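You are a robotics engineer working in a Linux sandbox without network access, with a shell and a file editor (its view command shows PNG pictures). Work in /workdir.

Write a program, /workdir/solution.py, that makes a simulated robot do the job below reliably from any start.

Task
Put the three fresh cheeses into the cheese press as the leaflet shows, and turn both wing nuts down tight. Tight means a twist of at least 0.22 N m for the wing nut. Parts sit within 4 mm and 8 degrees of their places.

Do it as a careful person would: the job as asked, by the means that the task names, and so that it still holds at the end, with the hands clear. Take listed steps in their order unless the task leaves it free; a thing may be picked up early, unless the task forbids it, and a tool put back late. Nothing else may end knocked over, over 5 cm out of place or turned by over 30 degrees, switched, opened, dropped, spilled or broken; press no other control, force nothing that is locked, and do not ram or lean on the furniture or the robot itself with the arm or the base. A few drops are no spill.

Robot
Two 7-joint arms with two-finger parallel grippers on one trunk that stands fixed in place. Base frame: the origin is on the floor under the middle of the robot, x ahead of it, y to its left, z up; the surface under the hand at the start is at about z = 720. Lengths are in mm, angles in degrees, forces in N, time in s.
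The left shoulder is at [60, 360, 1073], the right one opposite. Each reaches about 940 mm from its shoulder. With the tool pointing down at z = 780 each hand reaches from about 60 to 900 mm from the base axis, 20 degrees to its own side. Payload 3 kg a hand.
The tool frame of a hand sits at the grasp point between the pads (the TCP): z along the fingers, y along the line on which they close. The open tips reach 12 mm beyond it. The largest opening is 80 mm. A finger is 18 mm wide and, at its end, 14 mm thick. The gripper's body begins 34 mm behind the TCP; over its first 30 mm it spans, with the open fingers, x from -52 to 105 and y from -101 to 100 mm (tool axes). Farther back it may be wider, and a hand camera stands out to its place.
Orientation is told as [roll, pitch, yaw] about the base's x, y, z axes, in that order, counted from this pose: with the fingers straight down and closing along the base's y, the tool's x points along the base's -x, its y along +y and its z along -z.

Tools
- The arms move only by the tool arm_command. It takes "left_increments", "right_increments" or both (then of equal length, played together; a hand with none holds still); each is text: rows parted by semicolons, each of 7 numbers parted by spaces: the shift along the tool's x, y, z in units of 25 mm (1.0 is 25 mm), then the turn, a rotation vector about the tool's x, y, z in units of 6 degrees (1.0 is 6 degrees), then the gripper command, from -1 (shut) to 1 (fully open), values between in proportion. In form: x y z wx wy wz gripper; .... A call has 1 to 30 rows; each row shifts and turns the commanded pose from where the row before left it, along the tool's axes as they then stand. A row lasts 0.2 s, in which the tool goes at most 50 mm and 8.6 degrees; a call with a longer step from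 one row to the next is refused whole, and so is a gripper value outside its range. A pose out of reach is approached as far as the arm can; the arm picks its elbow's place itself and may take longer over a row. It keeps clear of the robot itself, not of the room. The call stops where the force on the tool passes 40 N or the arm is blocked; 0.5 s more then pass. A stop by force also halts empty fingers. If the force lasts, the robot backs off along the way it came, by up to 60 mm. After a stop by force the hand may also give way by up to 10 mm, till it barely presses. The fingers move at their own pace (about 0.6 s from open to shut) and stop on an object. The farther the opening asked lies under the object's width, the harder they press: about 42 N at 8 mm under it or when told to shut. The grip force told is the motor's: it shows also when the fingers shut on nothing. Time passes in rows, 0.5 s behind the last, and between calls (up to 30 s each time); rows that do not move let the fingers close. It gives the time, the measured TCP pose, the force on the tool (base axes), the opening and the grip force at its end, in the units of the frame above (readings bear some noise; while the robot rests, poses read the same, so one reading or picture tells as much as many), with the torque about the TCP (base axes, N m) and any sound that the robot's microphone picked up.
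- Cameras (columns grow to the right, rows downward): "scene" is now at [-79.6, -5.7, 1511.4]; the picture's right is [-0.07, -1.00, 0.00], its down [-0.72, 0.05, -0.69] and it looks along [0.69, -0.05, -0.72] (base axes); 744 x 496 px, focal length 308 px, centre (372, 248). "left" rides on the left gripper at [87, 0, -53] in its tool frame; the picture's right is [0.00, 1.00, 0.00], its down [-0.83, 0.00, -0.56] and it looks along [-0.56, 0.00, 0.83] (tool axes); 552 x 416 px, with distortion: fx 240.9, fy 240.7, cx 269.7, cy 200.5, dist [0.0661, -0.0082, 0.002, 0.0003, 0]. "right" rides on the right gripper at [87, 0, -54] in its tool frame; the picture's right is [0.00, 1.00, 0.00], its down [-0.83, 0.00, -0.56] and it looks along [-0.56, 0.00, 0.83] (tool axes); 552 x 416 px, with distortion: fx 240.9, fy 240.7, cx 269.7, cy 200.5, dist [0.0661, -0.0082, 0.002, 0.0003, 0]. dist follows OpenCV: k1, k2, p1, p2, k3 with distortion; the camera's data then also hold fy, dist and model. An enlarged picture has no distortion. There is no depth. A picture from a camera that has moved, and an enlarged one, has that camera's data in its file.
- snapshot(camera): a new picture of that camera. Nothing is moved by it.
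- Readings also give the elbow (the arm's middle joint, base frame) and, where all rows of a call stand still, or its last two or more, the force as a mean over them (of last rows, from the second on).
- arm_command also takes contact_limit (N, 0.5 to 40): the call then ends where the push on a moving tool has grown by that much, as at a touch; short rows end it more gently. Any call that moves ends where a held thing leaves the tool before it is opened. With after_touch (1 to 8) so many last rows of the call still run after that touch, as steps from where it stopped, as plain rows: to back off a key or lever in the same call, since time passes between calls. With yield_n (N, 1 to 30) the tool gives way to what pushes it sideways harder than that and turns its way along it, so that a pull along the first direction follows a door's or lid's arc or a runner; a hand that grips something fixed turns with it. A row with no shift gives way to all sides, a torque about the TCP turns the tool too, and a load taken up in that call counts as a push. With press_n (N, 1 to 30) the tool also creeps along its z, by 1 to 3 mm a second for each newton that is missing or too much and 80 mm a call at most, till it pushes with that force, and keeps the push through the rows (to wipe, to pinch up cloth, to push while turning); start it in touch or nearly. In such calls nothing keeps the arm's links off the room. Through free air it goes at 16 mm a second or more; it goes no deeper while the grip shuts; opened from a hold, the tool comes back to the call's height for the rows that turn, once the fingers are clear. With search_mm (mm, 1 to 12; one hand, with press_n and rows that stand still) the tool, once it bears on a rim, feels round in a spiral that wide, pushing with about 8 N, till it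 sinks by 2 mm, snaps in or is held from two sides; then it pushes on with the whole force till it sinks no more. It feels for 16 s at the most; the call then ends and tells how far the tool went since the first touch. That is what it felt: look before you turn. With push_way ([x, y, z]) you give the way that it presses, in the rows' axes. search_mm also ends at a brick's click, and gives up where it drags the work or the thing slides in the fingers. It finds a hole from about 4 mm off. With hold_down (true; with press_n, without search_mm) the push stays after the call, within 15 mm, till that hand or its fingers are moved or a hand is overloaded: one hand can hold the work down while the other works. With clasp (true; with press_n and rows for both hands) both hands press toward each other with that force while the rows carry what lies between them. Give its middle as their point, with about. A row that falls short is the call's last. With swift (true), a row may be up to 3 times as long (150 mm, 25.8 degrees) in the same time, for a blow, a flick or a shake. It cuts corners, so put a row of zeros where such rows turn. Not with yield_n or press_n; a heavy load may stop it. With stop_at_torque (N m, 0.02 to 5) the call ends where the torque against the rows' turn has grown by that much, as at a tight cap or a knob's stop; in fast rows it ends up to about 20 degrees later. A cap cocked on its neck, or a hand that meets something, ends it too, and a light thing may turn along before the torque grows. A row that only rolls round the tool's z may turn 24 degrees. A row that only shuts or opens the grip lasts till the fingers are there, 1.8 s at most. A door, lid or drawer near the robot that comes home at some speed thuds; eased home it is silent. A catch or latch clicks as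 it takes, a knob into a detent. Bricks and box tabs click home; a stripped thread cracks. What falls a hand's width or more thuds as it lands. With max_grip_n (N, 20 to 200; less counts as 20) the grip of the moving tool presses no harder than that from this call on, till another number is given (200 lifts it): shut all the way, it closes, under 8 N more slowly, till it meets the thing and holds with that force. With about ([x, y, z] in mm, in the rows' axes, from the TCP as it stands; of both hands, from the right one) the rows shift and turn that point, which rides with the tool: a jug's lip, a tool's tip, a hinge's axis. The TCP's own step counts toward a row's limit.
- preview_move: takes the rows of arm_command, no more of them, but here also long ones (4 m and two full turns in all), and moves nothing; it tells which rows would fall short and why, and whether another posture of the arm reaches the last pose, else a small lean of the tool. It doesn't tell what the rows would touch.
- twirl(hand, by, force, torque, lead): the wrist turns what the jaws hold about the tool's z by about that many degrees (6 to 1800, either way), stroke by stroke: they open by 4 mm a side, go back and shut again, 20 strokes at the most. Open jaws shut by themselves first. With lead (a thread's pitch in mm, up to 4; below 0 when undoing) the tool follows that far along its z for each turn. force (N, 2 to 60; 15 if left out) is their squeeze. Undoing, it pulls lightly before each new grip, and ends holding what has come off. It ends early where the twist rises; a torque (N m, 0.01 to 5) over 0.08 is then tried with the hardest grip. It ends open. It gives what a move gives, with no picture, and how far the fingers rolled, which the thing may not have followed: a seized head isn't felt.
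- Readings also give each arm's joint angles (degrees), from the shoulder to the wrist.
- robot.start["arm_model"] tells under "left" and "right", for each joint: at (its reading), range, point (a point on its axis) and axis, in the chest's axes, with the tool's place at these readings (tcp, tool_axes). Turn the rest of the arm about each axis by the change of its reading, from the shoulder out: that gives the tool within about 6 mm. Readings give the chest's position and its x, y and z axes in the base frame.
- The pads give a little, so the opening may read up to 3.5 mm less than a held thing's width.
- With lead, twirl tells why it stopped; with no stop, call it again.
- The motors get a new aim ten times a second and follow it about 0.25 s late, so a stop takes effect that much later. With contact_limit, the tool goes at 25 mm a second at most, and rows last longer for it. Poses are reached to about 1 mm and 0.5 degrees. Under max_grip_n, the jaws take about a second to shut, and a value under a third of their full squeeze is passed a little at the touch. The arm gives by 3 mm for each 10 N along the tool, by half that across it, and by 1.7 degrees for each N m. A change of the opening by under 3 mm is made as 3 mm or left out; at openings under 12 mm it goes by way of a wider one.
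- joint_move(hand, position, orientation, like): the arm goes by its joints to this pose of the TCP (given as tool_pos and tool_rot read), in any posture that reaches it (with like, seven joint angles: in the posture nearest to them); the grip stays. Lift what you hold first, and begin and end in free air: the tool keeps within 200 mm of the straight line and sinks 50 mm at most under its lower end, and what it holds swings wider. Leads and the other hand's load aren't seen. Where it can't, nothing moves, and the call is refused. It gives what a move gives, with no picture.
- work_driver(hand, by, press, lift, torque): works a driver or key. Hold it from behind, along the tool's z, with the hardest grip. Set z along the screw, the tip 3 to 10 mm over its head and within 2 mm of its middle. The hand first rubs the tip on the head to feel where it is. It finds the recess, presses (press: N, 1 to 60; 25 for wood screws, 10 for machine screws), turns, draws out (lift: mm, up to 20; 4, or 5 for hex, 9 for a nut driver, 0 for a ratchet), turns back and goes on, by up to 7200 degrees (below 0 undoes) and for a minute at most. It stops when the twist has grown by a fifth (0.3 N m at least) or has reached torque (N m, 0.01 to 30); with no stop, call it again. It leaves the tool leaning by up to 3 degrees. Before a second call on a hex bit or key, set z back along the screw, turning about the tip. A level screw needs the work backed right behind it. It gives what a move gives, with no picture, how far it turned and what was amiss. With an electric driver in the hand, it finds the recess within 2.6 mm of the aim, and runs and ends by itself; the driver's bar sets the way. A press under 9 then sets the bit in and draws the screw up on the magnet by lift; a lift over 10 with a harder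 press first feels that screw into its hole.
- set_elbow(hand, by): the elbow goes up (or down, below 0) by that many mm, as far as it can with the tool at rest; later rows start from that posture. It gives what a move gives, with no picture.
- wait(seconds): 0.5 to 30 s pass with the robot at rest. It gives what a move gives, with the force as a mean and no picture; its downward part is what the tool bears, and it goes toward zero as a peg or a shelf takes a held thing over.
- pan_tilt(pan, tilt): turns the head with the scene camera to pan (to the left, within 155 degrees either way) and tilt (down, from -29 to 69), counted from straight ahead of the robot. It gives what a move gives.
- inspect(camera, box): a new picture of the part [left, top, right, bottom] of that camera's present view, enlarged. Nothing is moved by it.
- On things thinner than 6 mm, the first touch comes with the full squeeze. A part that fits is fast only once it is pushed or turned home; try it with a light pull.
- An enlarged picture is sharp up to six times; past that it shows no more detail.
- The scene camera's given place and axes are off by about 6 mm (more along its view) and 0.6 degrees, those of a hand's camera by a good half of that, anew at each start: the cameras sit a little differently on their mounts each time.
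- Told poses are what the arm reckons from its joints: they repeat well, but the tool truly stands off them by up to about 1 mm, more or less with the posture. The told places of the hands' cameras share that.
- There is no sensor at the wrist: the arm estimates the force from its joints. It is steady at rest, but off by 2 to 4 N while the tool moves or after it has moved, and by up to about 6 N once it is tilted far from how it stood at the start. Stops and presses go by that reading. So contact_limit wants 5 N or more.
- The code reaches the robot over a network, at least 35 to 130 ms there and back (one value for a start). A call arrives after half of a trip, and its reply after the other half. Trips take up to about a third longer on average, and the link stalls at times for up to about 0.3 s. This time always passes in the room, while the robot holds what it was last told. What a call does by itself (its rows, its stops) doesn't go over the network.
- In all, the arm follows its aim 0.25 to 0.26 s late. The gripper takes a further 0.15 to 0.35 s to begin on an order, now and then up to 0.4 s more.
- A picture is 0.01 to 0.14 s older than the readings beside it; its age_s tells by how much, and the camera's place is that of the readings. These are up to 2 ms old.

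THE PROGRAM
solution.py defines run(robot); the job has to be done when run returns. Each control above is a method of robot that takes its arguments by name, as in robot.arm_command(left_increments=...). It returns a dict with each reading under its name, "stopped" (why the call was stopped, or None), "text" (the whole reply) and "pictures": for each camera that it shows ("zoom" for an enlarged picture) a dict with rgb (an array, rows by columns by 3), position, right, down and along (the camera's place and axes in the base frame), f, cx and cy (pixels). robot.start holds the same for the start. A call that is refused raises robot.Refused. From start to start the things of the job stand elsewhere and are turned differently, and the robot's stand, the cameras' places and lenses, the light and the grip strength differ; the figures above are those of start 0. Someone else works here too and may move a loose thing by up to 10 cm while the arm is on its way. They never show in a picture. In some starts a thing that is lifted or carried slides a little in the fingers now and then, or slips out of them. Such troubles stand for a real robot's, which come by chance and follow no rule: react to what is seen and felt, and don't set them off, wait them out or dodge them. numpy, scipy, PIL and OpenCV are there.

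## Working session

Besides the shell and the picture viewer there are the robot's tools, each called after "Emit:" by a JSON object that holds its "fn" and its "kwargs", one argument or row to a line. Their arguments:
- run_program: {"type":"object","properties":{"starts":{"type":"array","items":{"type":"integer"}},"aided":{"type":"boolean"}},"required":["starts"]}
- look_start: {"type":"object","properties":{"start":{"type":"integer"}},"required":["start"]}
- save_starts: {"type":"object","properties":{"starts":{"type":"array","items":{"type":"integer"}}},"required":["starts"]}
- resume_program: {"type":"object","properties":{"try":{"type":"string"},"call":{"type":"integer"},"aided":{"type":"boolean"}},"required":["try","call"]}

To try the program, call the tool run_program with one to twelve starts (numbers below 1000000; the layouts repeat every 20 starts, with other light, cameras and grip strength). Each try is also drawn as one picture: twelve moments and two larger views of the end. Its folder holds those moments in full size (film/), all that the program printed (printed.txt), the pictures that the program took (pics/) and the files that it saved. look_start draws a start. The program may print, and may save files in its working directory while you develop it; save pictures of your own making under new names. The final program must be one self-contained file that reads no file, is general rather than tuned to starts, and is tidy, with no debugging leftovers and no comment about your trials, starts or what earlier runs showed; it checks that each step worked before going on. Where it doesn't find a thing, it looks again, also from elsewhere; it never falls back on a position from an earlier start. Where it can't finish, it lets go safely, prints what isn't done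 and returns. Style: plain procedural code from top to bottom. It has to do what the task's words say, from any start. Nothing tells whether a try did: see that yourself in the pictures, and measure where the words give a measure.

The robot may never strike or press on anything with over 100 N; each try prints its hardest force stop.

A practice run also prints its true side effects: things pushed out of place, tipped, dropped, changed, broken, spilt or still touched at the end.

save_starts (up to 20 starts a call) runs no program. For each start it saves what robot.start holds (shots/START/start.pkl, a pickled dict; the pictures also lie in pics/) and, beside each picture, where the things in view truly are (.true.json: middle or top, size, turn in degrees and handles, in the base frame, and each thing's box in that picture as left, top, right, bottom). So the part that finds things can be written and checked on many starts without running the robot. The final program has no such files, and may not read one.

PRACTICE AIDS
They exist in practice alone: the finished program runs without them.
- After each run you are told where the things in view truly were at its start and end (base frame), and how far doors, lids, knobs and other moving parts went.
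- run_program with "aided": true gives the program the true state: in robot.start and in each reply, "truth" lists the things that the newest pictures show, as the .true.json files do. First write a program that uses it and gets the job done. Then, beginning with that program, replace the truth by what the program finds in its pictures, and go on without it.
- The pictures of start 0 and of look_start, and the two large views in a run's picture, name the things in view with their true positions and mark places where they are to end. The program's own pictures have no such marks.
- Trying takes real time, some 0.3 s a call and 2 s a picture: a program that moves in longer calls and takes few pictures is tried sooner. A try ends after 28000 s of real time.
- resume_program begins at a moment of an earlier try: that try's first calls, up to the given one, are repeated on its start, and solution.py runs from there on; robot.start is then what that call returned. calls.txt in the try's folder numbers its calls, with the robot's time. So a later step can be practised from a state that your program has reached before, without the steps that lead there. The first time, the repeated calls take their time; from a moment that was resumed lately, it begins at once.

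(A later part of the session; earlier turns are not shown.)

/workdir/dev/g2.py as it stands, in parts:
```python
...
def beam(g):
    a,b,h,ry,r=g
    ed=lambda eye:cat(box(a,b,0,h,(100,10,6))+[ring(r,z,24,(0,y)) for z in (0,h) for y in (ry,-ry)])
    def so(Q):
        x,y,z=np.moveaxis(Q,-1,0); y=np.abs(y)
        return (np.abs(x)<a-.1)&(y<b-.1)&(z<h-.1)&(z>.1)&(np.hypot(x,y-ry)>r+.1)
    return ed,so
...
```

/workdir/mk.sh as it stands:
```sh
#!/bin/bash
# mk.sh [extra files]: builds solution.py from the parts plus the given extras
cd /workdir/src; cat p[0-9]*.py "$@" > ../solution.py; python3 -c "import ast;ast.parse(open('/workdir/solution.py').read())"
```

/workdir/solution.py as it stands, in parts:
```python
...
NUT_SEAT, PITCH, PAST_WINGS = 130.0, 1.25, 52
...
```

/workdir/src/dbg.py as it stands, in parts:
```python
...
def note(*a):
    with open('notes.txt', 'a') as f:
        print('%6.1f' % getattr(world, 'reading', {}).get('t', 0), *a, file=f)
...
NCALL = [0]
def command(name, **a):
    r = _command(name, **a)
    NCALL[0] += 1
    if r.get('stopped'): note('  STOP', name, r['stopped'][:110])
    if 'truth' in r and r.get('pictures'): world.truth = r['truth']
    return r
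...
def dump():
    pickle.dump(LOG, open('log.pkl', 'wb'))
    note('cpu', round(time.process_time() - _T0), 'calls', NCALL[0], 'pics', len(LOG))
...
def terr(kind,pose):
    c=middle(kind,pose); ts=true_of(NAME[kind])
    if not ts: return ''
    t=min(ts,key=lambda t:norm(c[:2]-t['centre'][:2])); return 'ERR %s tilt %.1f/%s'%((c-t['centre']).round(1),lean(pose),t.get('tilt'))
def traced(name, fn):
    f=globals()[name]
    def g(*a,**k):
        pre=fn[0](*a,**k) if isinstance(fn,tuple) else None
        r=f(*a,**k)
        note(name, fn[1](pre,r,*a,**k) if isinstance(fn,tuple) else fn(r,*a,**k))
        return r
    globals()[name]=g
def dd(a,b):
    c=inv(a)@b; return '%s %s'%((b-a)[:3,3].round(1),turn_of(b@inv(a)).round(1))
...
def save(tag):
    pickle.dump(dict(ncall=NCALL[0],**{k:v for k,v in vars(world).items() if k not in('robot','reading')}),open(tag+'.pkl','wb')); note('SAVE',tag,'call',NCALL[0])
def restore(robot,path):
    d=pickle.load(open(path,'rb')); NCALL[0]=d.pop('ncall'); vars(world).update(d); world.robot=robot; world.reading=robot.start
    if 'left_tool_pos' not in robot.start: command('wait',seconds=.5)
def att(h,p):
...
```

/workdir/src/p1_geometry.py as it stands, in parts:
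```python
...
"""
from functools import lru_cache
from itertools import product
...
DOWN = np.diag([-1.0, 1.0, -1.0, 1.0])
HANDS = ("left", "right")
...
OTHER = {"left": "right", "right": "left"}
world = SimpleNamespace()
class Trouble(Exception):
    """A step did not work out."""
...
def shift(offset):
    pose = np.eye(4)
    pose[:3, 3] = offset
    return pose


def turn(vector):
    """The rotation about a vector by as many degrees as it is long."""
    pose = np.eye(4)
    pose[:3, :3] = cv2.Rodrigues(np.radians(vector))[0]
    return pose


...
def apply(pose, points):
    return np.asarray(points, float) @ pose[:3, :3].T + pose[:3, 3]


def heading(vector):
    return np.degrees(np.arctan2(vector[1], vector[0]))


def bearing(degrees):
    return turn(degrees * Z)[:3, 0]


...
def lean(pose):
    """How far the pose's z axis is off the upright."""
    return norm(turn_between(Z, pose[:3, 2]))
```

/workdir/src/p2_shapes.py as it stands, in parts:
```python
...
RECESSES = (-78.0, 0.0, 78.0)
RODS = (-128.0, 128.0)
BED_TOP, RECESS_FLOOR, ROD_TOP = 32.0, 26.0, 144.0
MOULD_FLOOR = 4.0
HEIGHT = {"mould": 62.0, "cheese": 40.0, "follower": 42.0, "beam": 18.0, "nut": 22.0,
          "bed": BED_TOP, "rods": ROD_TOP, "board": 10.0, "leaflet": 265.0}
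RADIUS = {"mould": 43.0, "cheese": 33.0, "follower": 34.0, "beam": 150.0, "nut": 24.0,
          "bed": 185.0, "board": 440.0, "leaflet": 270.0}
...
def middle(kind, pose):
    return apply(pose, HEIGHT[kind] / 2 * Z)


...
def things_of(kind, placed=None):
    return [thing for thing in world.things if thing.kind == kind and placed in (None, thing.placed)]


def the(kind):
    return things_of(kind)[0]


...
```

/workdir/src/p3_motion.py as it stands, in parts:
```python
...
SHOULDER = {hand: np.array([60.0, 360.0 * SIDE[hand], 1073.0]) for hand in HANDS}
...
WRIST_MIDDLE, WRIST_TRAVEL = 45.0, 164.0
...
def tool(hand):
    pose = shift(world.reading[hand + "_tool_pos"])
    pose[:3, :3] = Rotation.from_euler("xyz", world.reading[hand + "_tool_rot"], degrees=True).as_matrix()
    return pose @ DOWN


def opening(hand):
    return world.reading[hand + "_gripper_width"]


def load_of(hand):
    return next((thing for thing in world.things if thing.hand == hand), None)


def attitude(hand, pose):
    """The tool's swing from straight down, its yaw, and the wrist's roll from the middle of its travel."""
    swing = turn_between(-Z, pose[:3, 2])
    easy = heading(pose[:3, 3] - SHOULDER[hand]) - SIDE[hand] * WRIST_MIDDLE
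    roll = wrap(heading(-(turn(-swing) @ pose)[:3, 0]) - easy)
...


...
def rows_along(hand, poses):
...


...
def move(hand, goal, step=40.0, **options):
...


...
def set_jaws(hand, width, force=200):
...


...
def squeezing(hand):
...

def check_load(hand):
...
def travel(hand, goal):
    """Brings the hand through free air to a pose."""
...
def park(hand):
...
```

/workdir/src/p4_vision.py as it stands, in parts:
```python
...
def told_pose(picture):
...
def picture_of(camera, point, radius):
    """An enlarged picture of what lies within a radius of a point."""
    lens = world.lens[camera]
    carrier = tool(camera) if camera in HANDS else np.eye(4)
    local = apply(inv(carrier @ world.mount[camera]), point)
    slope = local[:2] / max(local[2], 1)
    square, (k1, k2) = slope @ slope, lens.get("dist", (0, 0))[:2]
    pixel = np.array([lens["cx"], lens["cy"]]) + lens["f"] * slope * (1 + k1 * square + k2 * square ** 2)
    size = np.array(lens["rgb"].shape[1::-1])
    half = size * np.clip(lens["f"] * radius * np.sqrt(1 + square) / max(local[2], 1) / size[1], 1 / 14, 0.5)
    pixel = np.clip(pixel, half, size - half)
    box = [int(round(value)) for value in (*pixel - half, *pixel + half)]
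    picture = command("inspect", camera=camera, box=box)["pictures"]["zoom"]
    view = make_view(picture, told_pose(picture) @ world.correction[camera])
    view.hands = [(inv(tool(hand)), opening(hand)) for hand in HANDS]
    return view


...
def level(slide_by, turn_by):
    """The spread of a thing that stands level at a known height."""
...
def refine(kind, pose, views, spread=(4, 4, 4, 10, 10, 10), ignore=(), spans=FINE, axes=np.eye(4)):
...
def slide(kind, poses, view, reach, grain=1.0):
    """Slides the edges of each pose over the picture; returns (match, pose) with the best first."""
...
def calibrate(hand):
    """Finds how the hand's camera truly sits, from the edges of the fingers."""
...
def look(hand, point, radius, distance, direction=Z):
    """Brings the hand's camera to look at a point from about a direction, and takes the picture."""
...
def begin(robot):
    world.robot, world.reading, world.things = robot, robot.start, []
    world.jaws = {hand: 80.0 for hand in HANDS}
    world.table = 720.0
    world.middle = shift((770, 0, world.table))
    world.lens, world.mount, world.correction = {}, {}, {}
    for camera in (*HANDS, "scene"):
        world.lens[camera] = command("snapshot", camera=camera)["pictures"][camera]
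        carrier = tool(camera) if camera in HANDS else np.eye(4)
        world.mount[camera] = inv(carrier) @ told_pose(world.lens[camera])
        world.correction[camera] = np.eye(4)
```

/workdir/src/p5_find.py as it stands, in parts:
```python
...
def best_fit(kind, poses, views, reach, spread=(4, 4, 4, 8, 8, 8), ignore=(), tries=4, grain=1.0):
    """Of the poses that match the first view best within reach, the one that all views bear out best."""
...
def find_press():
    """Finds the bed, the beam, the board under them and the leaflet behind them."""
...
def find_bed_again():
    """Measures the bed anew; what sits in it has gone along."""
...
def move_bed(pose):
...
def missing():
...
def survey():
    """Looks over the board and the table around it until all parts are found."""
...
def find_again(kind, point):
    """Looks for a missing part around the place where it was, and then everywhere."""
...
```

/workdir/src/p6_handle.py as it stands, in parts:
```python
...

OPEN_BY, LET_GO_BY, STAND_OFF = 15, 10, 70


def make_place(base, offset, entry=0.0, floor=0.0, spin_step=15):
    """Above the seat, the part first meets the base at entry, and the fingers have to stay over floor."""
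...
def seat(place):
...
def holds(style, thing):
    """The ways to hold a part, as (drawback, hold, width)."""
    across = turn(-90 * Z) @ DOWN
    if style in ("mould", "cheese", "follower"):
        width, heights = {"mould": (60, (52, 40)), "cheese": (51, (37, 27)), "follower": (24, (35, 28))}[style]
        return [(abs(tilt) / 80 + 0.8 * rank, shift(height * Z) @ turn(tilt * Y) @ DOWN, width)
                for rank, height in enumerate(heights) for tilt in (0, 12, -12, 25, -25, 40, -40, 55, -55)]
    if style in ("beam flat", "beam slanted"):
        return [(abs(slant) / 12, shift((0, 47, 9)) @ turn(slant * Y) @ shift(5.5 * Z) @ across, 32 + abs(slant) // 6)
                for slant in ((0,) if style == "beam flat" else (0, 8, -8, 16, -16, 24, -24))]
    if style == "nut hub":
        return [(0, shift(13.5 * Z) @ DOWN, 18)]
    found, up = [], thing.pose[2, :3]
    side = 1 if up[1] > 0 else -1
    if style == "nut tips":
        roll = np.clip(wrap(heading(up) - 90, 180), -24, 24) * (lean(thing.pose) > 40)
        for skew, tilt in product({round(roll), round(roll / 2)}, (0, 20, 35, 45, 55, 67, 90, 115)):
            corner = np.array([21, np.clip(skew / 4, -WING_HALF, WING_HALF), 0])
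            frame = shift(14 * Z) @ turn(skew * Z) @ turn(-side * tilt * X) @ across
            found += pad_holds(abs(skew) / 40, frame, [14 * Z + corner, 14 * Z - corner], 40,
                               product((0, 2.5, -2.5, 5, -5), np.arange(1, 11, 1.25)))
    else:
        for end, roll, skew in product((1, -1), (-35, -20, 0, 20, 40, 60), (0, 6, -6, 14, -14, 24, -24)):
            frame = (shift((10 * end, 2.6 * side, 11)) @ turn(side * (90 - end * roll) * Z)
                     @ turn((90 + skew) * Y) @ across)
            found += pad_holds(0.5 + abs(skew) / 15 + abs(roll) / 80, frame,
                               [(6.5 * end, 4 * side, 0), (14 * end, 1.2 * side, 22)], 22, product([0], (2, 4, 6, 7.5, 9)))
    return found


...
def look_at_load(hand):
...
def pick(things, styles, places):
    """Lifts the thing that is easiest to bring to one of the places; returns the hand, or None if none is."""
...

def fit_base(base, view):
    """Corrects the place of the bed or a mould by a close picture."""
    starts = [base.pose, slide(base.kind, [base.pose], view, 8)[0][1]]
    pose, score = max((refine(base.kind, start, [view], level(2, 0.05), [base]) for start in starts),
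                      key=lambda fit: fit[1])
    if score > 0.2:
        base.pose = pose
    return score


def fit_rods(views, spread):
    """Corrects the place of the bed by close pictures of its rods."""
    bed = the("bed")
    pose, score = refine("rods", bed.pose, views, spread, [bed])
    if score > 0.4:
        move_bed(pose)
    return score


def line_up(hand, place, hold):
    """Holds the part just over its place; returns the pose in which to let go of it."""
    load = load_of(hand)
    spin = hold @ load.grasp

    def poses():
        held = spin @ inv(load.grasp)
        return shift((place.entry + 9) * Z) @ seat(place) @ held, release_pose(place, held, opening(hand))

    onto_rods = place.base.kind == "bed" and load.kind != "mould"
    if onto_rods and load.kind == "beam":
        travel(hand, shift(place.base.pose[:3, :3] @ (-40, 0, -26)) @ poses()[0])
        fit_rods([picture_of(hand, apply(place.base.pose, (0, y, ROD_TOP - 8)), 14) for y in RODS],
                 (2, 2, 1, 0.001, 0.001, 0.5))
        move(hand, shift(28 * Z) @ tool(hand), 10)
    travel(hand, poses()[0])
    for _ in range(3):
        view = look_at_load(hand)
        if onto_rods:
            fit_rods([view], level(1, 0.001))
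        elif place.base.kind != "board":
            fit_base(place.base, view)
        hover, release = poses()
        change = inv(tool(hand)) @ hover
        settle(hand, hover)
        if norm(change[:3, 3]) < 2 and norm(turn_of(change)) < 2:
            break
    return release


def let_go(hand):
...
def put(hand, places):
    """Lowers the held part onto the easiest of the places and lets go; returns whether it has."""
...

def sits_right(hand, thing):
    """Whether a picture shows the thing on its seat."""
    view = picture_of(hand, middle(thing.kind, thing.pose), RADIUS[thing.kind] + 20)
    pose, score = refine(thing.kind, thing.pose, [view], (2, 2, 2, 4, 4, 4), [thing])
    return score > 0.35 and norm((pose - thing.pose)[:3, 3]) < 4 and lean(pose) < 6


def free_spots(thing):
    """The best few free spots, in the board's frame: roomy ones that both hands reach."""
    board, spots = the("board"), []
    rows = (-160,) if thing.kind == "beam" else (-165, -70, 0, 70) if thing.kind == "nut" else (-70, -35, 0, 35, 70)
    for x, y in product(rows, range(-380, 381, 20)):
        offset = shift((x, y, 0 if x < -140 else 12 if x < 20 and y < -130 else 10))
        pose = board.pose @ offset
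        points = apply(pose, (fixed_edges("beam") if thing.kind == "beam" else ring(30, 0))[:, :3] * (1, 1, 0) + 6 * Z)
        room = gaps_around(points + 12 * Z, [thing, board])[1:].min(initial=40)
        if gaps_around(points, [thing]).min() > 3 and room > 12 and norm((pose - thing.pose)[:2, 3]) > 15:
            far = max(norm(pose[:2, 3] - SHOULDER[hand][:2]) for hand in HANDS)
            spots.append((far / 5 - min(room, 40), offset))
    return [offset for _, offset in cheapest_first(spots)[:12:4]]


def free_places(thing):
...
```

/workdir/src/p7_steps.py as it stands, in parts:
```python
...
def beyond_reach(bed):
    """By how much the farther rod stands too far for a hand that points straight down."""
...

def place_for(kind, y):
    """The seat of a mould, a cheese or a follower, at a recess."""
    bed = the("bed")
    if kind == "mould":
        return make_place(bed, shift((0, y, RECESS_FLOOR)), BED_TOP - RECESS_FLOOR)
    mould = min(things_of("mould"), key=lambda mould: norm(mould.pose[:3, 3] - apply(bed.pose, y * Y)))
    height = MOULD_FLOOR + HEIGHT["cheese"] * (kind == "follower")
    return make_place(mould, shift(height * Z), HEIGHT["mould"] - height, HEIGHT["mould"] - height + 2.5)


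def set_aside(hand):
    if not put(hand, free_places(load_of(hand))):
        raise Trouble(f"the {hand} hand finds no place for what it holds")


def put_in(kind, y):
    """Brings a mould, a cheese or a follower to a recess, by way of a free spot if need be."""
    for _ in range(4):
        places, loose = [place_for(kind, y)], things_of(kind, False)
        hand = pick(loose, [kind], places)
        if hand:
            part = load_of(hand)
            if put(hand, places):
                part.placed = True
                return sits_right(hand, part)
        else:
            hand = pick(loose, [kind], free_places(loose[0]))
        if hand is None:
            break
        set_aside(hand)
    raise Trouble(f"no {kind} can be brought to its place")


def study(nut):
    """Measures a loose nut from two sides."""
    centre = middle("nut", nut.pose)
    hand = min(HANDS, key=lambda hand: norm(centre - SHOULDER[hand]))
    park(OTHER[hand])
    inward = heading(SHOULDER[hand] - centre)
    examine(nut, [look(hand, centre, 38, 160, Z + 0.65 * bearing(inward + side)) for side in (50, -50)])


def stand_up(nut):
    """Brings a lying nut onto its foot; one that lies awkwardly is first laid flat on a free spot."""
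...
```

```bash
cd /workdir; python3 - <<'EOF'
p='src/p6_handle.py'; s=open(p).read()
s=s.replace('''OPEN_BY, LET_GO_BY, STAND_OFF = 15, 10, 70
''','''OPEN_BY, LET_GO_BY, STAND_OFF = 15, 10, 70
HUB = turn(-22.5 * Z) @ shift(15 * Z) @ DOWN
''')
s=s.replace('''("beam flat", "beam slanted")''','''("beam", "beam slanted")''').replace('''style == "beam flat"''','''style == "beam"''')
s=s.replace('''    if style == "nut hub":
        return [(0, shift(13.5 * Z) @ DOWN, 18)]''','''    if style == "nut":
        return [(0, HUB, 17)]''')
a=s.index('def fit_base(base, view):'); b=s.index('def line_up')
s=s[:a]+'''def fit_base(base, view):
    """Corrects the place of the bed or a mould by a close picture."""
    starts = [base.pose, slide(base.kind, [base.pose], view, 8)[0][1]]
    pose, score = max((refine(base.kind, start, [view], level(2, 0.05), [base]) for start in starts),
                      key=lambda fit: fit[1])
    if score < 0.25:
        raise Trouble(f"the {base.kind} is not where it was")
    base.pose = pose
    return score


def fit_rods(views, spread):
    """Corrects the place of the bed by close pictures of its rods."""
    bed = the("bed")
    starts = [bed.pose] + [shift(2.5 * bearing(way)) @ bed.pose for way in range(0, 360, 60)]
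    fits = [refine("rods", start, views, spread, [bed]) for start in starts]
    pose, score = fits[0] if fits[0][1] > 0.55 else max(fits, key=lambda fit: fit[1])
    if score < 0.3:
        raise Trouble("the rods are not where they were")
    move_bed(pose)
    return score


'''+s[b:]
a=s.index('def sits_right'); b=s.index('def free_spots')
s=s[:a]+s[b:]
open(p,'w').write(s)

p='src/p7_steps.py'; s=open(p).read()
a=s.index('def place_for'); b=s.index('def study')
s=s[:a]+'''def place_for(kind, y):
    """The seat of a part, at the recess or the rod that lies y along the bed."""
    bed = the("bed")
    if kind == "mould":
        return make_place(bed, shift((0, y, RECESS_FLOOR)), BED_TOP - RECESS_FLOOR)
    if kind == "beam":
        return make_place(bed, shift(BEAM_SEAT * Z), ROD_TOP - BEAM_SEAT, -20, 180)
    if kind == "nut":
        return make_place(bed, shift((0, y, NUT_SEAT)), ROD_TOP - NUT_SEAT)
    mould = min(things_of("mould", True), key=lambda mould: norm(mould.pose[:3, 3] - apply(bed.pose, y * Y)))
    height = MOULD_FLOOR + HEIGHT["cheese"] * (kind == "follower")
    return make_place(mould, shift(height * Z), HEIGHT["mould"] - height, HEIGHT["mould"] - height + 2.5)


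def set_aside(hand):
    if not put(hand, free_places(load_of(hand))):
        raise Trouble(f"the {hand} hand finds no place for what it holds")


def fetch(parts, place):
    """Lifts one of the parts with a hold that brings it to its place, by way of a free spot if need be."""
    kind = parts[0].kind
    for _ in range(3):
        hand = pick(parts, [kind], [place])
        if hand:
            return hand
        hand = pick(parts, ["beam slanted" if kind == "beam" else kind], free_places(parts[0]))
        if hand is None:
            break
        set_aside(hand)
    raise Trouble(f"no {kind} can be brought to its place")


def sits_right(hand, part):
    """Whether the pictures show a part on its seat; if not, it is taken to be where they show it."""
    kind, seated, centre = part.kind, part.pose, middle(part.kind, part.pose)
    views = [picture_of(hand, centre, RADIUS[kind] + 20)]
    for side in (40, -40, None):
        raised = [shift(up * Z) @ seated for up in ((0,) if len(views) == 1 else range(0, 61, 6))]
        pose, score = max((refine(kind, start, views, (2, 2, 2, 4, 4, 4), [part]) for start in raised),
                          key=lambda fit: fit[1])
        if score > 0.4 and norm((pose - seated)[:3, 3]) < 3.5 and lean(pose) < 6:
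            return True
        if side:
            way = Z + 0.5 * bearing(heading(SHOULDER[hand] - centre) + side)
            views.append(look(hand, centre, RADIUS[kind] + 30, 130 + RADIUS[kind], way))
    part.pose = pose
    return False


def put_in(kind, y=0):
    """Brings a mould, a cheese, a follower or the beam to its seat."""
    place = place_for(kind, y)
    hand = fetch(things_of(kind, False), place)
    part = load_of(hand)
    if not put(hand, [place]):
        raise Trouble(f"the {kind} does not go down to its seat")
    part.placed = sits_right(hand, part)
    if not part.placed:
        raise Trouble(f"the {kind} does not sit right")


'''+s[b:]
open(p,'w').write(s)

p='src/p2_shapes.py'; s=open(p).read()
s=s.replace('''BED_TOP, RECESS_FLOOR, ROD_TOP = 32.0, 26.0, 144.0
''','''RECESS_FLOOR, BED_TOP, BEAM_SEAT, NUT_SEAT, ROD_TOP = 26.0, 32.0, 112.0, 130.0, 144.0
''')
open(p,'w').write(s)
EOF
cat > src/p8_nuts.py <<'EOF'


# ---------------------------------------------------------------- screwing the wing nuts

PITCH, PAST_WINGS, LOOSE_HEIGHT = 1.25, 52, 1.8
TWIST = 0.5


def roll(hand, by, step=22.5, **options):
    """Turns the tool about its own axis, clockwise as seen from above; returns why it stopped early, or None."""
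    count = max(1, int(np.ceil(abs(by) / step)))
    poses = [turn(by * row / count * Z) for row in range(count + 1)]
    return command("arm_command", **rows_along(hand, poses), **options)["stopped"]


def roll_left(hand, pose):
    """How far the wrist can still turn clockwise."""
    return attitude(hand, pose)[2] + WRIST_TRAVEL - 20


def wound_back(hand, pose, spin_step):
    """The pose, spun about its axis so that it leaves the wrist the most room to turn clockwise."""
    spun = [pose @ turn(spin * Z) for spin in range(0, 360, spin_step)]
    return max(spun, key=lambda pose: roll_left(hand, pose) * (roll_left(hand, pose) < 2 * WRIST_TRAVEL - 38))


def over_seat(nut):
    return apply(inv(the("bed").pose), nut.pose[:3, 3])[2] - NUT_SEAT


def catch_thread(hand, place):
    """Sets the held nut on a rod and turns it until a light pull no longer lifts it; returns whether it is fast."""
    nut = load_of(hand)
    for _ in range(3):
        pose = wound_back(hand, seat(place) @ inv(nut.grasp), 10)
        move(hand, line_up(hand, place, inv(seat(place)) @ pose), 1.5, contact_limit=5)
        for _ in range(3):
            if over_seat(nut) > 9:
                roll(hand, 30, 6, press_n=4)
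        if over_seat(nut) > 11:
            roll(hand, 0, press_n=8, search_mm=2)
        if over_seat(nut) < 11:
            roll(hand, roll_left(hand, tool(hand)), 15, press_n=4, stop_at_torque=TWIST)
        check_load(hand)
        if move(hand, shift(18 * Z) @ tool(hand), 1, contact_limit=6) and over_seat(nut) < 11:
            return True
    return False


def take_hub(hand, nut):
    """Opens past the wings, winds the wrist back and grips the nut's hub, with the fingers just behind its wings."""
    pose = wound_back(hand, nut.pose @ HUB, 180)
    if opening(hand) < PAST_WINGS - 3:
        set_jaws(hand, PAST_WINGS)
    back = roll_left(hand, tool(hand)) - roll_left(hand, pose)
    if abs(back) > 8:
        roll(hand, back)
    move(hand, pose, 5, contact_limit=10)
    set_jaws(hand, 0, 35)
    if not squeezing(hand) or opening(hand) > 24:
        leave_nut(hand)
        raise Trouble("the fingers have missed the nut's hub")


def leave_nut(hand):
    set_jaws(hand, PAST_WINGS)
    move(hand, shift(50 * Z) @ tool(hand), 12)


def stroke(hand, nut, most, step, **options):
    """Grips a nut anew and turns it on; returns how far the hand went, and whether the twist stopped it."""
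    take_hub(hand, nut)
    before = tool(hand)
    stopped = roll(hand, min(most, roll_left(hand, before)), step, stop_at_torque=TWIST, **options)
    turned = roll_left(hand, before) - roll_left(hand, tool(hand))
    followed = max(0, turned - 12) if stopped else turned
    nut.pose = nut.pose @ shift(-PITCH * followed / 360 * Z) @ turn(-followed * Z)
    return turned, bool(stopped)


def run_down(hand, nut):
    """Spins a nut down to just over the beam."""
    while over_seat(nut) > LOOSE_HEIGHT:
        if stroke(hand, nut, 180, 22.5, press_n=3)[1]:
            break


def see_on_rod(hand, nut):
    """Measures how high a nut stands on its rod, and how it is turned."""
    view = picture_of(hand, middle("nut", nut.pose), 42)
    poses = [nut.pose @ turn(spin * Z) for spin in range(-90, 90, 10)]
    pose, score = best_fit("nut", poses, [view], 12, (2, 2, 1.5, 0.1, 0.1, 5), [nut])
    if score < 0.45:
        raise Trouble("the nut is not seen on its rod")
    nut.pose = pose
    return score


def start_nut(y):
    """Brings a nut onto a rod and spins it down."""
    nut, place = min(things_of("nut", False), key=lambda nut: lean(nut.pose)), place_for("nut", y)
    stand_up(nut)
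    hand = fetch([nut], place)
    if not catch_thread(hand, place):
        raise Trouble("the nut does not take the thread")
    look_at_load(hand)
    spin = heading((inv(seat(place)) @ nut.pose)[:3, 0])
    nut.pose, nut.hand, nut.placed = seat(place) @ shift(over_seat(nut) * Z) @ turn(spin * Z), None, True
    run_down(hand, nut)
    leave_nut(hand)


def tighten():
    """Turns the nuts down by turns, until neither gives way to the twist any more."""
    nuts = sorted(things_of("nut"), key=lambda nut: nut.pose[1, 3])
    firm = 0
    for hand, nut in list(zip(("right", "left"), nuts)) * 10:
        park(OTHER[hand])
        set_jaws(hand, PAST_WINGS)
        travel(hand, shift(40 * Z) @ wound_back(hand, nut.pose @ HUB, 180))
        see_on_rod(hand, nut)
        if over_seat(nut) > LOOSE_HEIGHT + 1:
            run_down(hand, nut)
        turned, stopped = stroke(hand, nut, 90, 3)
        firm = firm + 1 if stopped and turned < 22 and over_seat(nut) < 3 else 0
        if not stopped:
            stroke(hand, nut, 90, 3)
        leave_nut(hand)
        if firm == 2:
            return
    raise Trouble("the nuts do not come tight")
EOF
cat > src/p9_main.py <<'EOF'


# ---------------------------------------------------------------- the job

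def get_ready():
    for hand in HANDS:
        park(hand)
    for hand in HANDS:
        calibrate(hand)
    find_press()
    world.bed_start = the("bed").pose


def find_parts():
    survey()
    if missing():
        raise Trouble(f"a {missing()[0]} is not in sight")


def recover():
    """Empties the hands, and looks again for the press and for whatever has gone astray."""
    for hand in HANDS:
        if load_of(hand):
            check_load(hand)
            set_aside(hand)
    for hand in HANDS:
        park(hand)
        set_jaws(hand, 80)
    if things_of("leaflet"):
        find_bed_again()
        for kind in missing():
            find_again(kind, world.lost_at)
        if missing():
            raise Trouble(f"a {missing()[0]} is not in sight")


def withdraw(hand):
    """Sets down what the hand still holds, and takes the hand clear of the press."""
    try:
        if load_of(hand):
            move(hand, shift((world.table + 10 - tool(hand)[2, 3]) * Z) @ tool(hand), 5, contact_limit=6)
            let_go(hand)
        park(hand)
    except Trouble as trouble:
        print(trouble)


def run(robot):
    begin(robot)
    steps = [("find the press", get_ready), ("find the parts", find_parts), ("draw the bed near", draw_bed_near)]
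    steps += [(f"put the {where} {kind} in", partial(put_in, kind, y)) for kind in ("mould", "cheese", "follower")
              for where, y in (("right", RECESSES[0]), ("left", RECESSES[2]), ("middle", RECESSES[1]))]
    steps += [("put the beam on", partial(put_in, "beam")), ("start the right nut", partial(start_nut, RODS[0])),
              ("start the left nut", partial(start_nut, RODS[1])), ("tighten the nuts", tighten)]
    setbacks = 0
    while steps and setbacks < 6:
        try:
            if setbacks:
                recover()
            steps[0][1]()
            steps, setbacks = steps[1:], 0
        except Trouble as trouble:
            print(f"{steps[0][0]}: {trouble}")
            setbacks += 1
    for hand in HANDS:
        withdraw(hand)
    print("Not done: " + ", ".join(name for name, _ in steps) if steps else "The press is filled and both nuts are tight.")
EOF
sed -i 's/from functools import lru_cache/from functools import lru_cache, partial/' src/p1_geometry.py
python3 - <<'EOF'
p='/workdir/src/p4_vision.py'; s=open(p).read()
s=s.replace('''    world.middle = shift((770, 0, world.table))
''','''    world.middle = shift((770, 0, world.table))
    world.lost_at = world.middle[:3, 3]
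''')
open(p,'w').write(s)
EOF
cat > src/e_m.py <<'EOF'
traced('catch_thread',lambda r,h,p:'%s h %.1f'%(r,over_seat(load_of(h))))
def brief(h):
    r=world.reading; return '%s F %s w %s'%(r[h+'_tool_pos'],r[h+'_wrist_force'],r[h+'_gripper_width'])
traced('stroke',lambda r,h,n,m,s,**k:'%s %.0f %s h %.1f %s'%(h,r[0],r[1],over_seat(n),brief(h)))
traced('see_on_rod',(lambda h,n:n.pose.copy(),lambda p,r,h,n:'%.2f d %s h %.1f %s'%(r,dd(p,n.pose),over_seat(n),terr('nut',n.pose))))
traced('find_bed_again',(lambda:the('bed').pose.copy(),lambda p,r:'d %s %s beyond %.0f'%(dd(p,the('bed').pose),terr('bed',the('bed').pose),beyond_reach(the('bed').pose))))
traced('find_press',lambda r:'%s beam %s beyond %.0f'%(terr('bed',the('bed').pose),terr('beam',the('beam').pose),beyond_reach(the('bed').pose)))
traced('survey',lambda r:'missing %s'%missing())
traced('find_again',lambda r,k,p:'%s missing %s'%(k,missing()))
_print=print
def print(*a): note('PRINT',*a); _print(*a)
def staged(name):
    f=globals()[name]
    def g(*a):
        tag='%s_%s_%d'%(name,'_'.join(str(x) for x in a),NCALL[0]); save(tag); note('real %.0f'%(time.time()-_W0))
        return f(*a)
    globals()[name]=g
_W0=time.time()
for _n in ('put_in','start_nut','tighten','recover','draw_bed_near'): staged(_n)
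_run=run
def run(robot):
    try: _run(robot)
    finally: dump(); note('real %.0f'%(time.time()-_W0))
EOF
./mk.sh dbg.py e_m.py
```

```text
(no output)
```

```bash
cd /workdir; df -h . | tail -1; du -sh runs; python3 - <<'EOF'
p='/workdir/src/p4_vision.py'; s=open(p).read()
s=s.replace('''    size = np.array(lens["rgb"].shape[1::-1])
''','''    size = lens["size"]
''')
s=s.replace('''        world.lens[camera] = command("snapshot", camera=camera)["pictures"][camera]
        carrier = tool(camera) if camera in HANDS else np.eye(4)
        world.mount[camera] = inv(carrier) @ told_pose(world.lens[camera])
''','''        picture = command("snapshot", camera=camera)["pictures"][camera]
        world.lens[camera] = dict(picture, rgb=None, size=np.array(picture["rgb"].shape[1::-1]))
        world.mount[camera] = inv(tool(camera) if camera in HANDS else np.eye(4)) @ told_pose(picture)
''')
open(p,'w').write(s)
p='/workdir/src/dbg.py'; s=open(p).read()
s=s.replace('''    if 'left_tool_pos' not in robot.start:''','''    for l in world.lens.values():
        if 'size' not in l: l['size']=np.array(l['rgb'].shape[1::-1]); l['rgb']=None
    if 'left_tool_pos' not in robot.start:''')
open(p,'w').write(s)
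EOF
./mk.sh dbg.py e_m.py
```

```text
/dev/vda        252G  2.5G   79G   4% /
1.1G	runs
```

Emit:
{"fn": "run_program", "kwargs": {
  "starts": [21,22,23,24],
  "aided": true
}}

```text
start 21: the program crashed; ended at 40 s after 35 calls; force stops 0; side effects: none; picture: runs/029_start21/film.png
truly, at the start (base frame, mm): press bed middle [779.0, 90.0, 802.0], turned -92.0 degrees; cheese mould middle [649.0, 306.0, 761.0], turned -76.0 degrees; fresh cheese middle [631.0, -122.0, 752.0], turned 80.0 degrees; wooden follower middle [743.0, 356.0, 751.0], turned -35.0 degrees; cheese mould middle [605.0, 475.0, 756.0], turned 87.0 degrees; fresh cheese middle [663.0, -193.0, 752.0], turned -92.0 degrees; wooden follower middle [838.0, 380.0, 751.0], turned 0.0 degrees; cheese mould middle [750.0, 481.0, 761.0], turned -75.0 degrees; fresh cheese middle [583.0, -246.0, 745.0], turned 116.0 degrees; wooden follower middle [657.0, 388.0, 751.0], turned 79.0 degrees; press beam middle [657.0, 95.0, 751.0], turned -92.0 degrees; wing nut middle [843.0, -176.0, 729.0], turned 83.0 degrees; wing nut middle [796.0, -307.0, 739.0], turned 77.0 degrees; draining board middle [729.0, 92.0, 731.0], turned -92.0 degrees
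truly, at the end (base frame, mm): press bed middle [779.0, 90.0, 802.0], turned -92.0 degrees; cheese mould middle [649.0, 306.0, 761.0], turned -76.0 degrees; fresh cheese middle [631.0, -122.0, 752.0], turned 80.0 degrees; wooden follower middle [743.0, 356.0, 751.0], turned -35.0 degrees; cheese mould middle [605.0, 475.0, 756.0], turned 87.0 degrees; fresh cheese middle [663.0, -193.0, 752.0], turned -92.0 degrees; wooden follower middle [838.0, 380.0, 751.0], turned 0.0 degrees; cheese mould middle [750.0, 481.0, 761.0], turned -75.0 degrees; fresh cheese middle [583.0, -246.0, 745.0], turned 116.0 degrees; wooden follower middle [657.0, 388.0, 751.0], turned 79.0 degrees; press beam middle [657.0, 95.0, 751.0], turned -92.0 degrees; wing nut middle [843.0, -176.0, 729.0], turned 83.0 degrees; wing nut middle [796.0, -307.0, 739.0], turned 77.0 degrees; wrapped cheese middle [595.0, -620.0, 740.0], turned -94.0 degrees; pasta box middle [690.0, -640.0, 750.0], turned -87.0 degrees
Traceback (most recent call last):
  File "solution.py", line 1722, in run
    try: _run(robot)
         ~~~~^^^^^^^
  File "solution.py", line 1622, in run
    steps[0][1]()
    ~~~~~~~~~~~^^
  File "solution.py", line 1572, in get_ready
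    find_press()
    ~~~~~~~~~~^^
  File "solution.py", line 1679, in g
    note(name, fn[1](pre,r,*a,**k) if isinstance(fn,tuple) else fn(r,*a,**k))
    ~~~~^^^^^^^^^^^^^^^^^^^^^^^^^^^^^^^^^^^^^^^^^^^^^^^^^^^^^^^^^^^^^^^^^^^^^
  File "solution.py", line 1640, in note
    print('%6.1f' % getattr(world, 'reading', {}).get('t', 0), *a, file=f)
    ~~~~~^^^^^^^^^^^^^^^^^^^^^^^^^^^^^^^^^^^^^^^^^^^^^^^^^^^^^^^^^^^^^^^^^
TypeError: print() got an unexpected keyword argument 'file'

During handling of the above exception, another exception occurred:

Traceback (most recent call last):
  File "solution.py", line 1723, in run
    finally: dump(); note('real %.0f'%(time.time()-_W0))
             ~~~~^^
  File "solution.py", line 1666, in dump
    note('cpu', round(time.process_time() - _T0), 'calls', NCALL[0], 'pics', len(LOG))
    ~~~~^^^^^^^^^^^^^^^^^^^^^^^^^^^^^^^^^^^^^^^^^^^^^^^^^^^^^^^^^^^^^^^^^^^^^^^^^^^^^^
  File "solution.py", line 1640, in note
    print('%6.1f' % getattr(world, 'reading', {}).get('t', 0), *a, file=f)
    ~~~~~^^^^^^^^^^^^^^^^^^^^^^^^^^^^^^^^^^^^^^^^^^^^^^^^^^^^^^^^^^^^^^^^^
TypeError: print() got an unexpected keyword argument 'file'

start 22: the program crashed; ended at 38 s after 35 calls; force stops 0; side effects: none; picture: runs/029_start22/film.png
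truly, at the start (base frame, mm): press bed middle [769.0, -72.0, 802.0], turned -88.0 degrees; cheese mould middle [669.0, 162.0, 761.0], turned 19.0 degrees; fresh cheese middle [629.0, -332.0, 752.0], turned -170.0 degrees; wooden follower middle [774.0, 121.0, 751.0], turned -3.0 degrees; cheese mould middle [840.0, 321.0, 757.0], turned 6.0 degrees; fresh cheese middle [722.0, -363.0, 752.0], turned -86.0 degrees; wooden follower middle [645.0, 378.0, 741.0], turned 26.0 degrees; cheese mould middle [671.0, 259.0, 761.0], turned 164.0 degrees; fresh cheese middle [797.0, -290.0, 750.0], turned 97.0 degrees; wooden follower middle [777.0, 242.0, 751.0], turned -14.0 degrees; press beam middle [647.0, -76.0, 751.0], turned -88.0 degrees; wing nut middle [822.0, -394.0, 739.0], turned 162.0 degrees; wing nut middle [825.0, -467.0, 739.0], turned -120.0 degrees; draining board middle [719.0, -74.0, 731.0], turned -88.0 degrees
truly, at the end (base frame, mm): press bed middle [769.0, -72.0, 802.0], turned -88.0 degrees; cheese mould middle [669.0, 162.0, 761.0], turned 19.0 degrees; fresh cheese middle [629.0, -332.0, 752.0], turned -170.0 degrees; wooden follower middle [774.0, 121.0, 751.0], turned -3.0 degrees; cheese mould middle [840.0, 321.0, 757.0], turned 6.0 degrees; fresh cheese middle [722.0, -363.0, 752.0], turned -86.0 degrees; wooden follower middle [645.0, 378.0, 741.0], turned 26.0 degrees; cheese mould middle [671.0, 259.0, 761.0], turned 164.0 degrees; fresh cheese middle [797.0, -290.0, 750.0], turned 97.0 degrees; wooden follower middle [777.0, 242.0, 751.0], turned -14.0 degrees; press beam middle [647.0, -76.0, 751.0], turned -88.0 degrees; wing nut middle [822.0, -394.0, 739.0], turned 162.0 degrees; wing nut middle [825.0, -467.0, 739.0],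 turned -120.0 degrees; wrapped cheese middle [595.0, -720.0, 740.0], turned -94.0 degrees; pasta box middle [690.0, -740.0, 750.0], turned -87.0 degrees
Traceback (most recent call last):
  File "solution.py", line 1722, in run
    try: _run(robot)
         ~~~~^^^^^^^
  File "solution.py", line 1622, in run
    steps[0][1]()
    ~~~~~~~~~~~^^
  File "solution.py", line 1572, in get_ready
    find_press()
    ~~~~~~~~~~^^
  File "solution.py", line 1679, in g
    note(name, fn[1](pre,r,*a,**k) if isinstance(fn,tuple) else fn(r,*a,**k))
    ~~~~^^^^^^^^^^^^^^^^^^^^^^^^^^^^^^^^^^^^^^^^^^^^^^^^^^^^^^^^^^^^^^^^^^^^^
  File "solution.py", line 1640, in note
    print('%6.1f' % getattr(world, 'reading', {}).get('t', 0), *a, file=f)
    ~~~~~^^^^^^^^^^^^^^^^^^^^^^^^^^^^^^^^^^^^^^^^^^^^^^^^^^^^^^^^^^^^^^^^^
TypeError: print() got an unexpected keyword argument 'file'

During handling of the above exception, another exception occurred:

Traceback (most recent call last):
  File "solution.py", line 1723, in run
    finally: dump(); note('real %.0f'%(time.time()-_W0))
             ~~~~^^
  File "solution.py", line 1666, in dump
    note('cpu', round(time.process_time() - _T0), 'calls', NCALL[0], 'pics', len(LOG))
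    ~~~~^^^^^^^^^^^^^^^^^^^^^^^^^^^^^^^^^^^^^^^^^^^^^^^^^^^^^^^^^^^^^^^^^^^^^^^^^^^^^^
  File "solution.py", line 1640, in note
    print('%6.1f' % getattr(world, 'reading', {}).get('t', 0), *a, file=f)
    ~~~~~^^^^^^^^^^^^^^^^^^^^^^^^^^^^^^^^^^^^^^^^^^^^^^^^^^^^^^^^^^^^^^^^^
TypeError: print() got an unexpected keyword argument 'file'

start 23: the program crashed; ended at 39 s after 35 calls; force stops 0; side effects: none; picture: runs/029_start23/film.png
truly, at the start (base frame, mm): press bed middle [754.0, 44.0, 802.0], turned -90.0 degrees; cheese mould middle [680.0, 249.0, 761.0], turned 92.0 degrees; fresh cheese middle [583.0, -173.0, 747.0], turned -98.0 degrees; wooden follower middle [825.0, 262.0, 749.0], turned 115.0 degrees; cheese mould middle [648.0, 343.0, 761.0], turned -90.0 degrees; fresh cheese middle [719.0, -164.0, 750.0], turned -61.0 degrees; wooden follower middle [840.0, 364.0, 746.0], turned 159.0 degrees; cheese mould middle [574.0, 440.0, 757.0], turned 48.0 degrees; fresh cheese middle [654.0, -357.0, 752.0], turned 58.0 degrees; wooden follower middle [582.0, 246.0, 749.0], turned 84.0 degrees; press beam middle [632.0, 43.0, 751.0], turned -90.0 degrees; wing nut middle [802.0, -165.0, 739.0], turned 125.0 degrees; wing nut middle [832.0, -350.0, 729.0], turned -102.0 degrees; draining board middle [704.0, 43.0, 731.0], turned -90.0 degrees
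truly, at the end (base frame, mm): press bed middle [754.0, 44.0, 802.0], turned -90.0 degrees; cheese mould middle [680.0, 249.0, 761.0], turned 92.0 degrees; fresh cheese middle [583.0, -173.0, 747.0], turned -98.0 degrees; wooden follower middle [825.0, 262.0, 749.0], turned 115.0 degrees; cheese mould middle [648.0, 343.0, 761.0], turned -90.0 degrees; fresh cheese middle [719.0, -164.0, 750.0], turned -61.0 degrees; wooden follower middle [840.0, 364.0, 746.0], turned 159.0 degrees; cheese mould middle [574.0, 440.0, 757.0], turned 48.0 degrees; fresh cheese middle [654.0, -357.0, 752.0], turned 58.0 degrees; wooden follower middle [582.0, 246.0, 749.0], turned 84.0 degrees; press beam middle [632.0, 43.0, 751.0], turned -90.0 degrees; wing nut middle [802.0, -165.0, 739.0], turned 125.0 degrees; wing nut middle [832.0, -350.0, 729.0], turned -102.0 degrees; wrapped cheese middle [595.0, -620.0, 740.0], turned -94.0 degrees; pasta box middle [690.0, -640.0, 750.0], turned -87.0 degrees
Traceback (most recent call last):
  File "solution.py", line 1722, in run
    try: _run(robot)
         ~~~~^^^^^^^
  File "solution.py", line 1622, in run
    steps[0][1]()
    ~~~~~~~~~~~^^
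  File "solution.py", line 1572, in get_ready
    find_press()
    ~~~~~~~~~~^^
  File "solution.py", line 1679, in g
    note(name, fn[1](pre,r,*a,**k) if isinstance(fn,tuple) else fn(r,*a,**k))
    ~~~~^^^^^^^^^^^^^^^^^^^^^^^^^^^^^^^^^^^^^^^^^^^^^^^^^^^^^^^^^^^^^^^^^^^^^
  File "solution.py", line 1640, in note
    print('%6.1f' % getattr(world, 'reading', {}).get('t', 0), *a, file=f)
    ~~~~~^^^^^^^^^^^^^^^^^^^^^^^^^^^^^^^^^^^^^^^^^^^^^^^^^^^^^^^^^^^^^^^^^
TypeError: print() got an unexpected keyword argument 'file'

During handling of the above exception, another exception occurred:

Traceback (most recent call last):
  File "solution.py", line 1723, in run
    finally: dump(); note('real %.0f'%(time.time()-_W0))
             ~~~~^^
  File "solution.py", line 1666, in dump
    note('cpu', round(time.process_time() - _T0), 'calls', NCALL[0], 'pics', len(LOG))
    ~~~~^^^^^^^^^^^^^^^^^^^^^^^^^^^^^^^^^^^^^^^^^^^^^^^^^^^^^^^^^^^^^^^^^^^^^^^^^^^^^^
  File "solution.py", line 1640, in note
    print('%6.1f' % getattr(world, 'reading', {}).get('t', 0), *a, file=f)
    ~~~~~^^^^^^^^^^^^^^^^^^^^^^^^^^^^^^^^^^^^^^^^^^^^^^^^^^^^^^^^^^^^^^^^^
TypeError: print() got an unexpected keyword argument 'file'

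start 24: the program crashed; ended at 39 s after 35 calls; force stops 0; side effects: none; picture: runs/029_start24/film.png
truly, at the start (base frame, mm): press bed middle [820.0, -90.0, 802.0], turned -90.0 degrees; cheese mould middle [699.0, 136.0, 761.0], turned -179.0 degrees; fresh cheese middle [700.0, -286.0, 752.0], turned 36.0 degrees; wooden follower middle [638.0, 38.0, 746.0], turned -2.0 degrees; cheese mould middle [795.0, 159.0, 761.0], turned 125.0 degrees; fresh cheese middle [798.0, -530.0, 746.0], turned -32.0 degrees; wooden follower middle [901.0, 153.0, 747.0], turned -51.0 degrees; cheese mould middle [745.0, 359.0, 756.0], turned 12.0 degrees; fresh cheese middle [712.0, -369.0, 752.0], turned 22.0 degrees; wooden follower middle [832.0, 345.0, 748.0], turned 34.0 degrees; press beam middle [698.0, -90.0, 751.0], turned -90.0 degrees; wing nut middle [636.0, -504.0, 729.0], turned 95.0 degrees; wing nut middle [783.0, -363.0, 739.0], turned 16.0 degrees; draining board middle [770.0, -90.0, 731.0], turned -90.0 degrees
truly, at the end (base frame, mm): press bed middle [820.0, -90.0, 802.0], turned -90.0 degrees; cheese mould middle [699.0, 136.0, 761.0], turned -179.0 degrees; fresh cheese middle [700.0, -286.0, 752.0], turned 36.0 degrees; wooden follower middle [638.0, 38.0, 746.0], turned -2.0 degrees; cheese mould middle [795.0, 159.0, 761.0], turned 125.0 degrees; fresh cheese middle [798.0, -530.0, 746.0], turned -32.0 degrees; wooden follower middle [901.0, 153.0, 747.0], turned -51.0 degrees; cheese mould middle [745.0, 359.0, 756.0], turned 12.0 degrees; fresh cheese middle [712.0, -369.0, 752.0], turned 22.0 degrees; wooden follower middle [832.0, 345.0, 748.0], turned 34.0 degrees; press beam middle [698.0, -90.0, 751.0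], turned -90.0 degrees; wing nut middle [636.0, -504.0, 729.0], turned 95.0 degrees; wing nut middle [783.0, -363.0, 739.0], turned 16.0 degrees; wrapped cheese middle [645.0, -770.0, 740.0], turned -94.0 degrees
Traceback (most recent call last):
  File "solution.py", line 1722, in run
    try: _run(robot)
         ~~~~^^^^^^^
  File "solution.py", line 1622, in run
    steps[0][1]()
    ~~~~~~~~~~~^^
  File "solution.py", line 1572, in get_ready
    find_press()
    ~~~~~~~~~~^^
  File "solution.py", line 1679, in g
    note(name, fn[1](pre,r,*a,**k) if isinstance(fn,tuple) else fn(r,*a,**k))
    ~~~~^^^^^^^^^^^^^^^^^^^^^^^^^^^^^^^^^^^^^^^^^^^^^^^^^^^^^^^^^^^^^^^^^^^^^
  File "solution.py", line 1640, in note
    print('%6.1f' % getattr(world, 'reading', {}).get('t', 0), *a, file=f)
    ~~~~~^^^^^^^^^^^^^^^^^^^^^^^^^^^^^^^^^^^^^^^^^^^^^^^^^^^^^^^^^^^^^^^^^
TypeError: print() got an unexpected keyword argument 'file'

During handling of the above exception, another exception occurred:

Traceback (most recent call last):
  File "solution.py", line 1723, in run
    finally: dump(); note('real %.0f'%(time.time()-_W0))
             ~~~~^^
  File "solution.py", line 1666, in dump
    note('cpu', round(time.process_time() - _T0), 'calls', NCALL[0], 'pics', len(LOG))
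    ~~~~^^^^^^^^^^^^^^^^^^^^^^^^^^^^^^^^^^^^^^^^^^^^^^^^^^^^^^^^^^^^^^^^^^^^^^^^^^^^^^
  File "solution.py", line 1640, in note
    print('%6.1f' % getattr(world, 'reading', {}).get('t', 0), *a, file=f)
    ~~~~~^^^^^^^^^^^^^^^^^^^^^^^^^^^^^^^^^^^^^^^^^^^^^^^^^^^^^^^^^^^^^^^^^
TypeError: print() got an unexpected keyword argument 'file'
```

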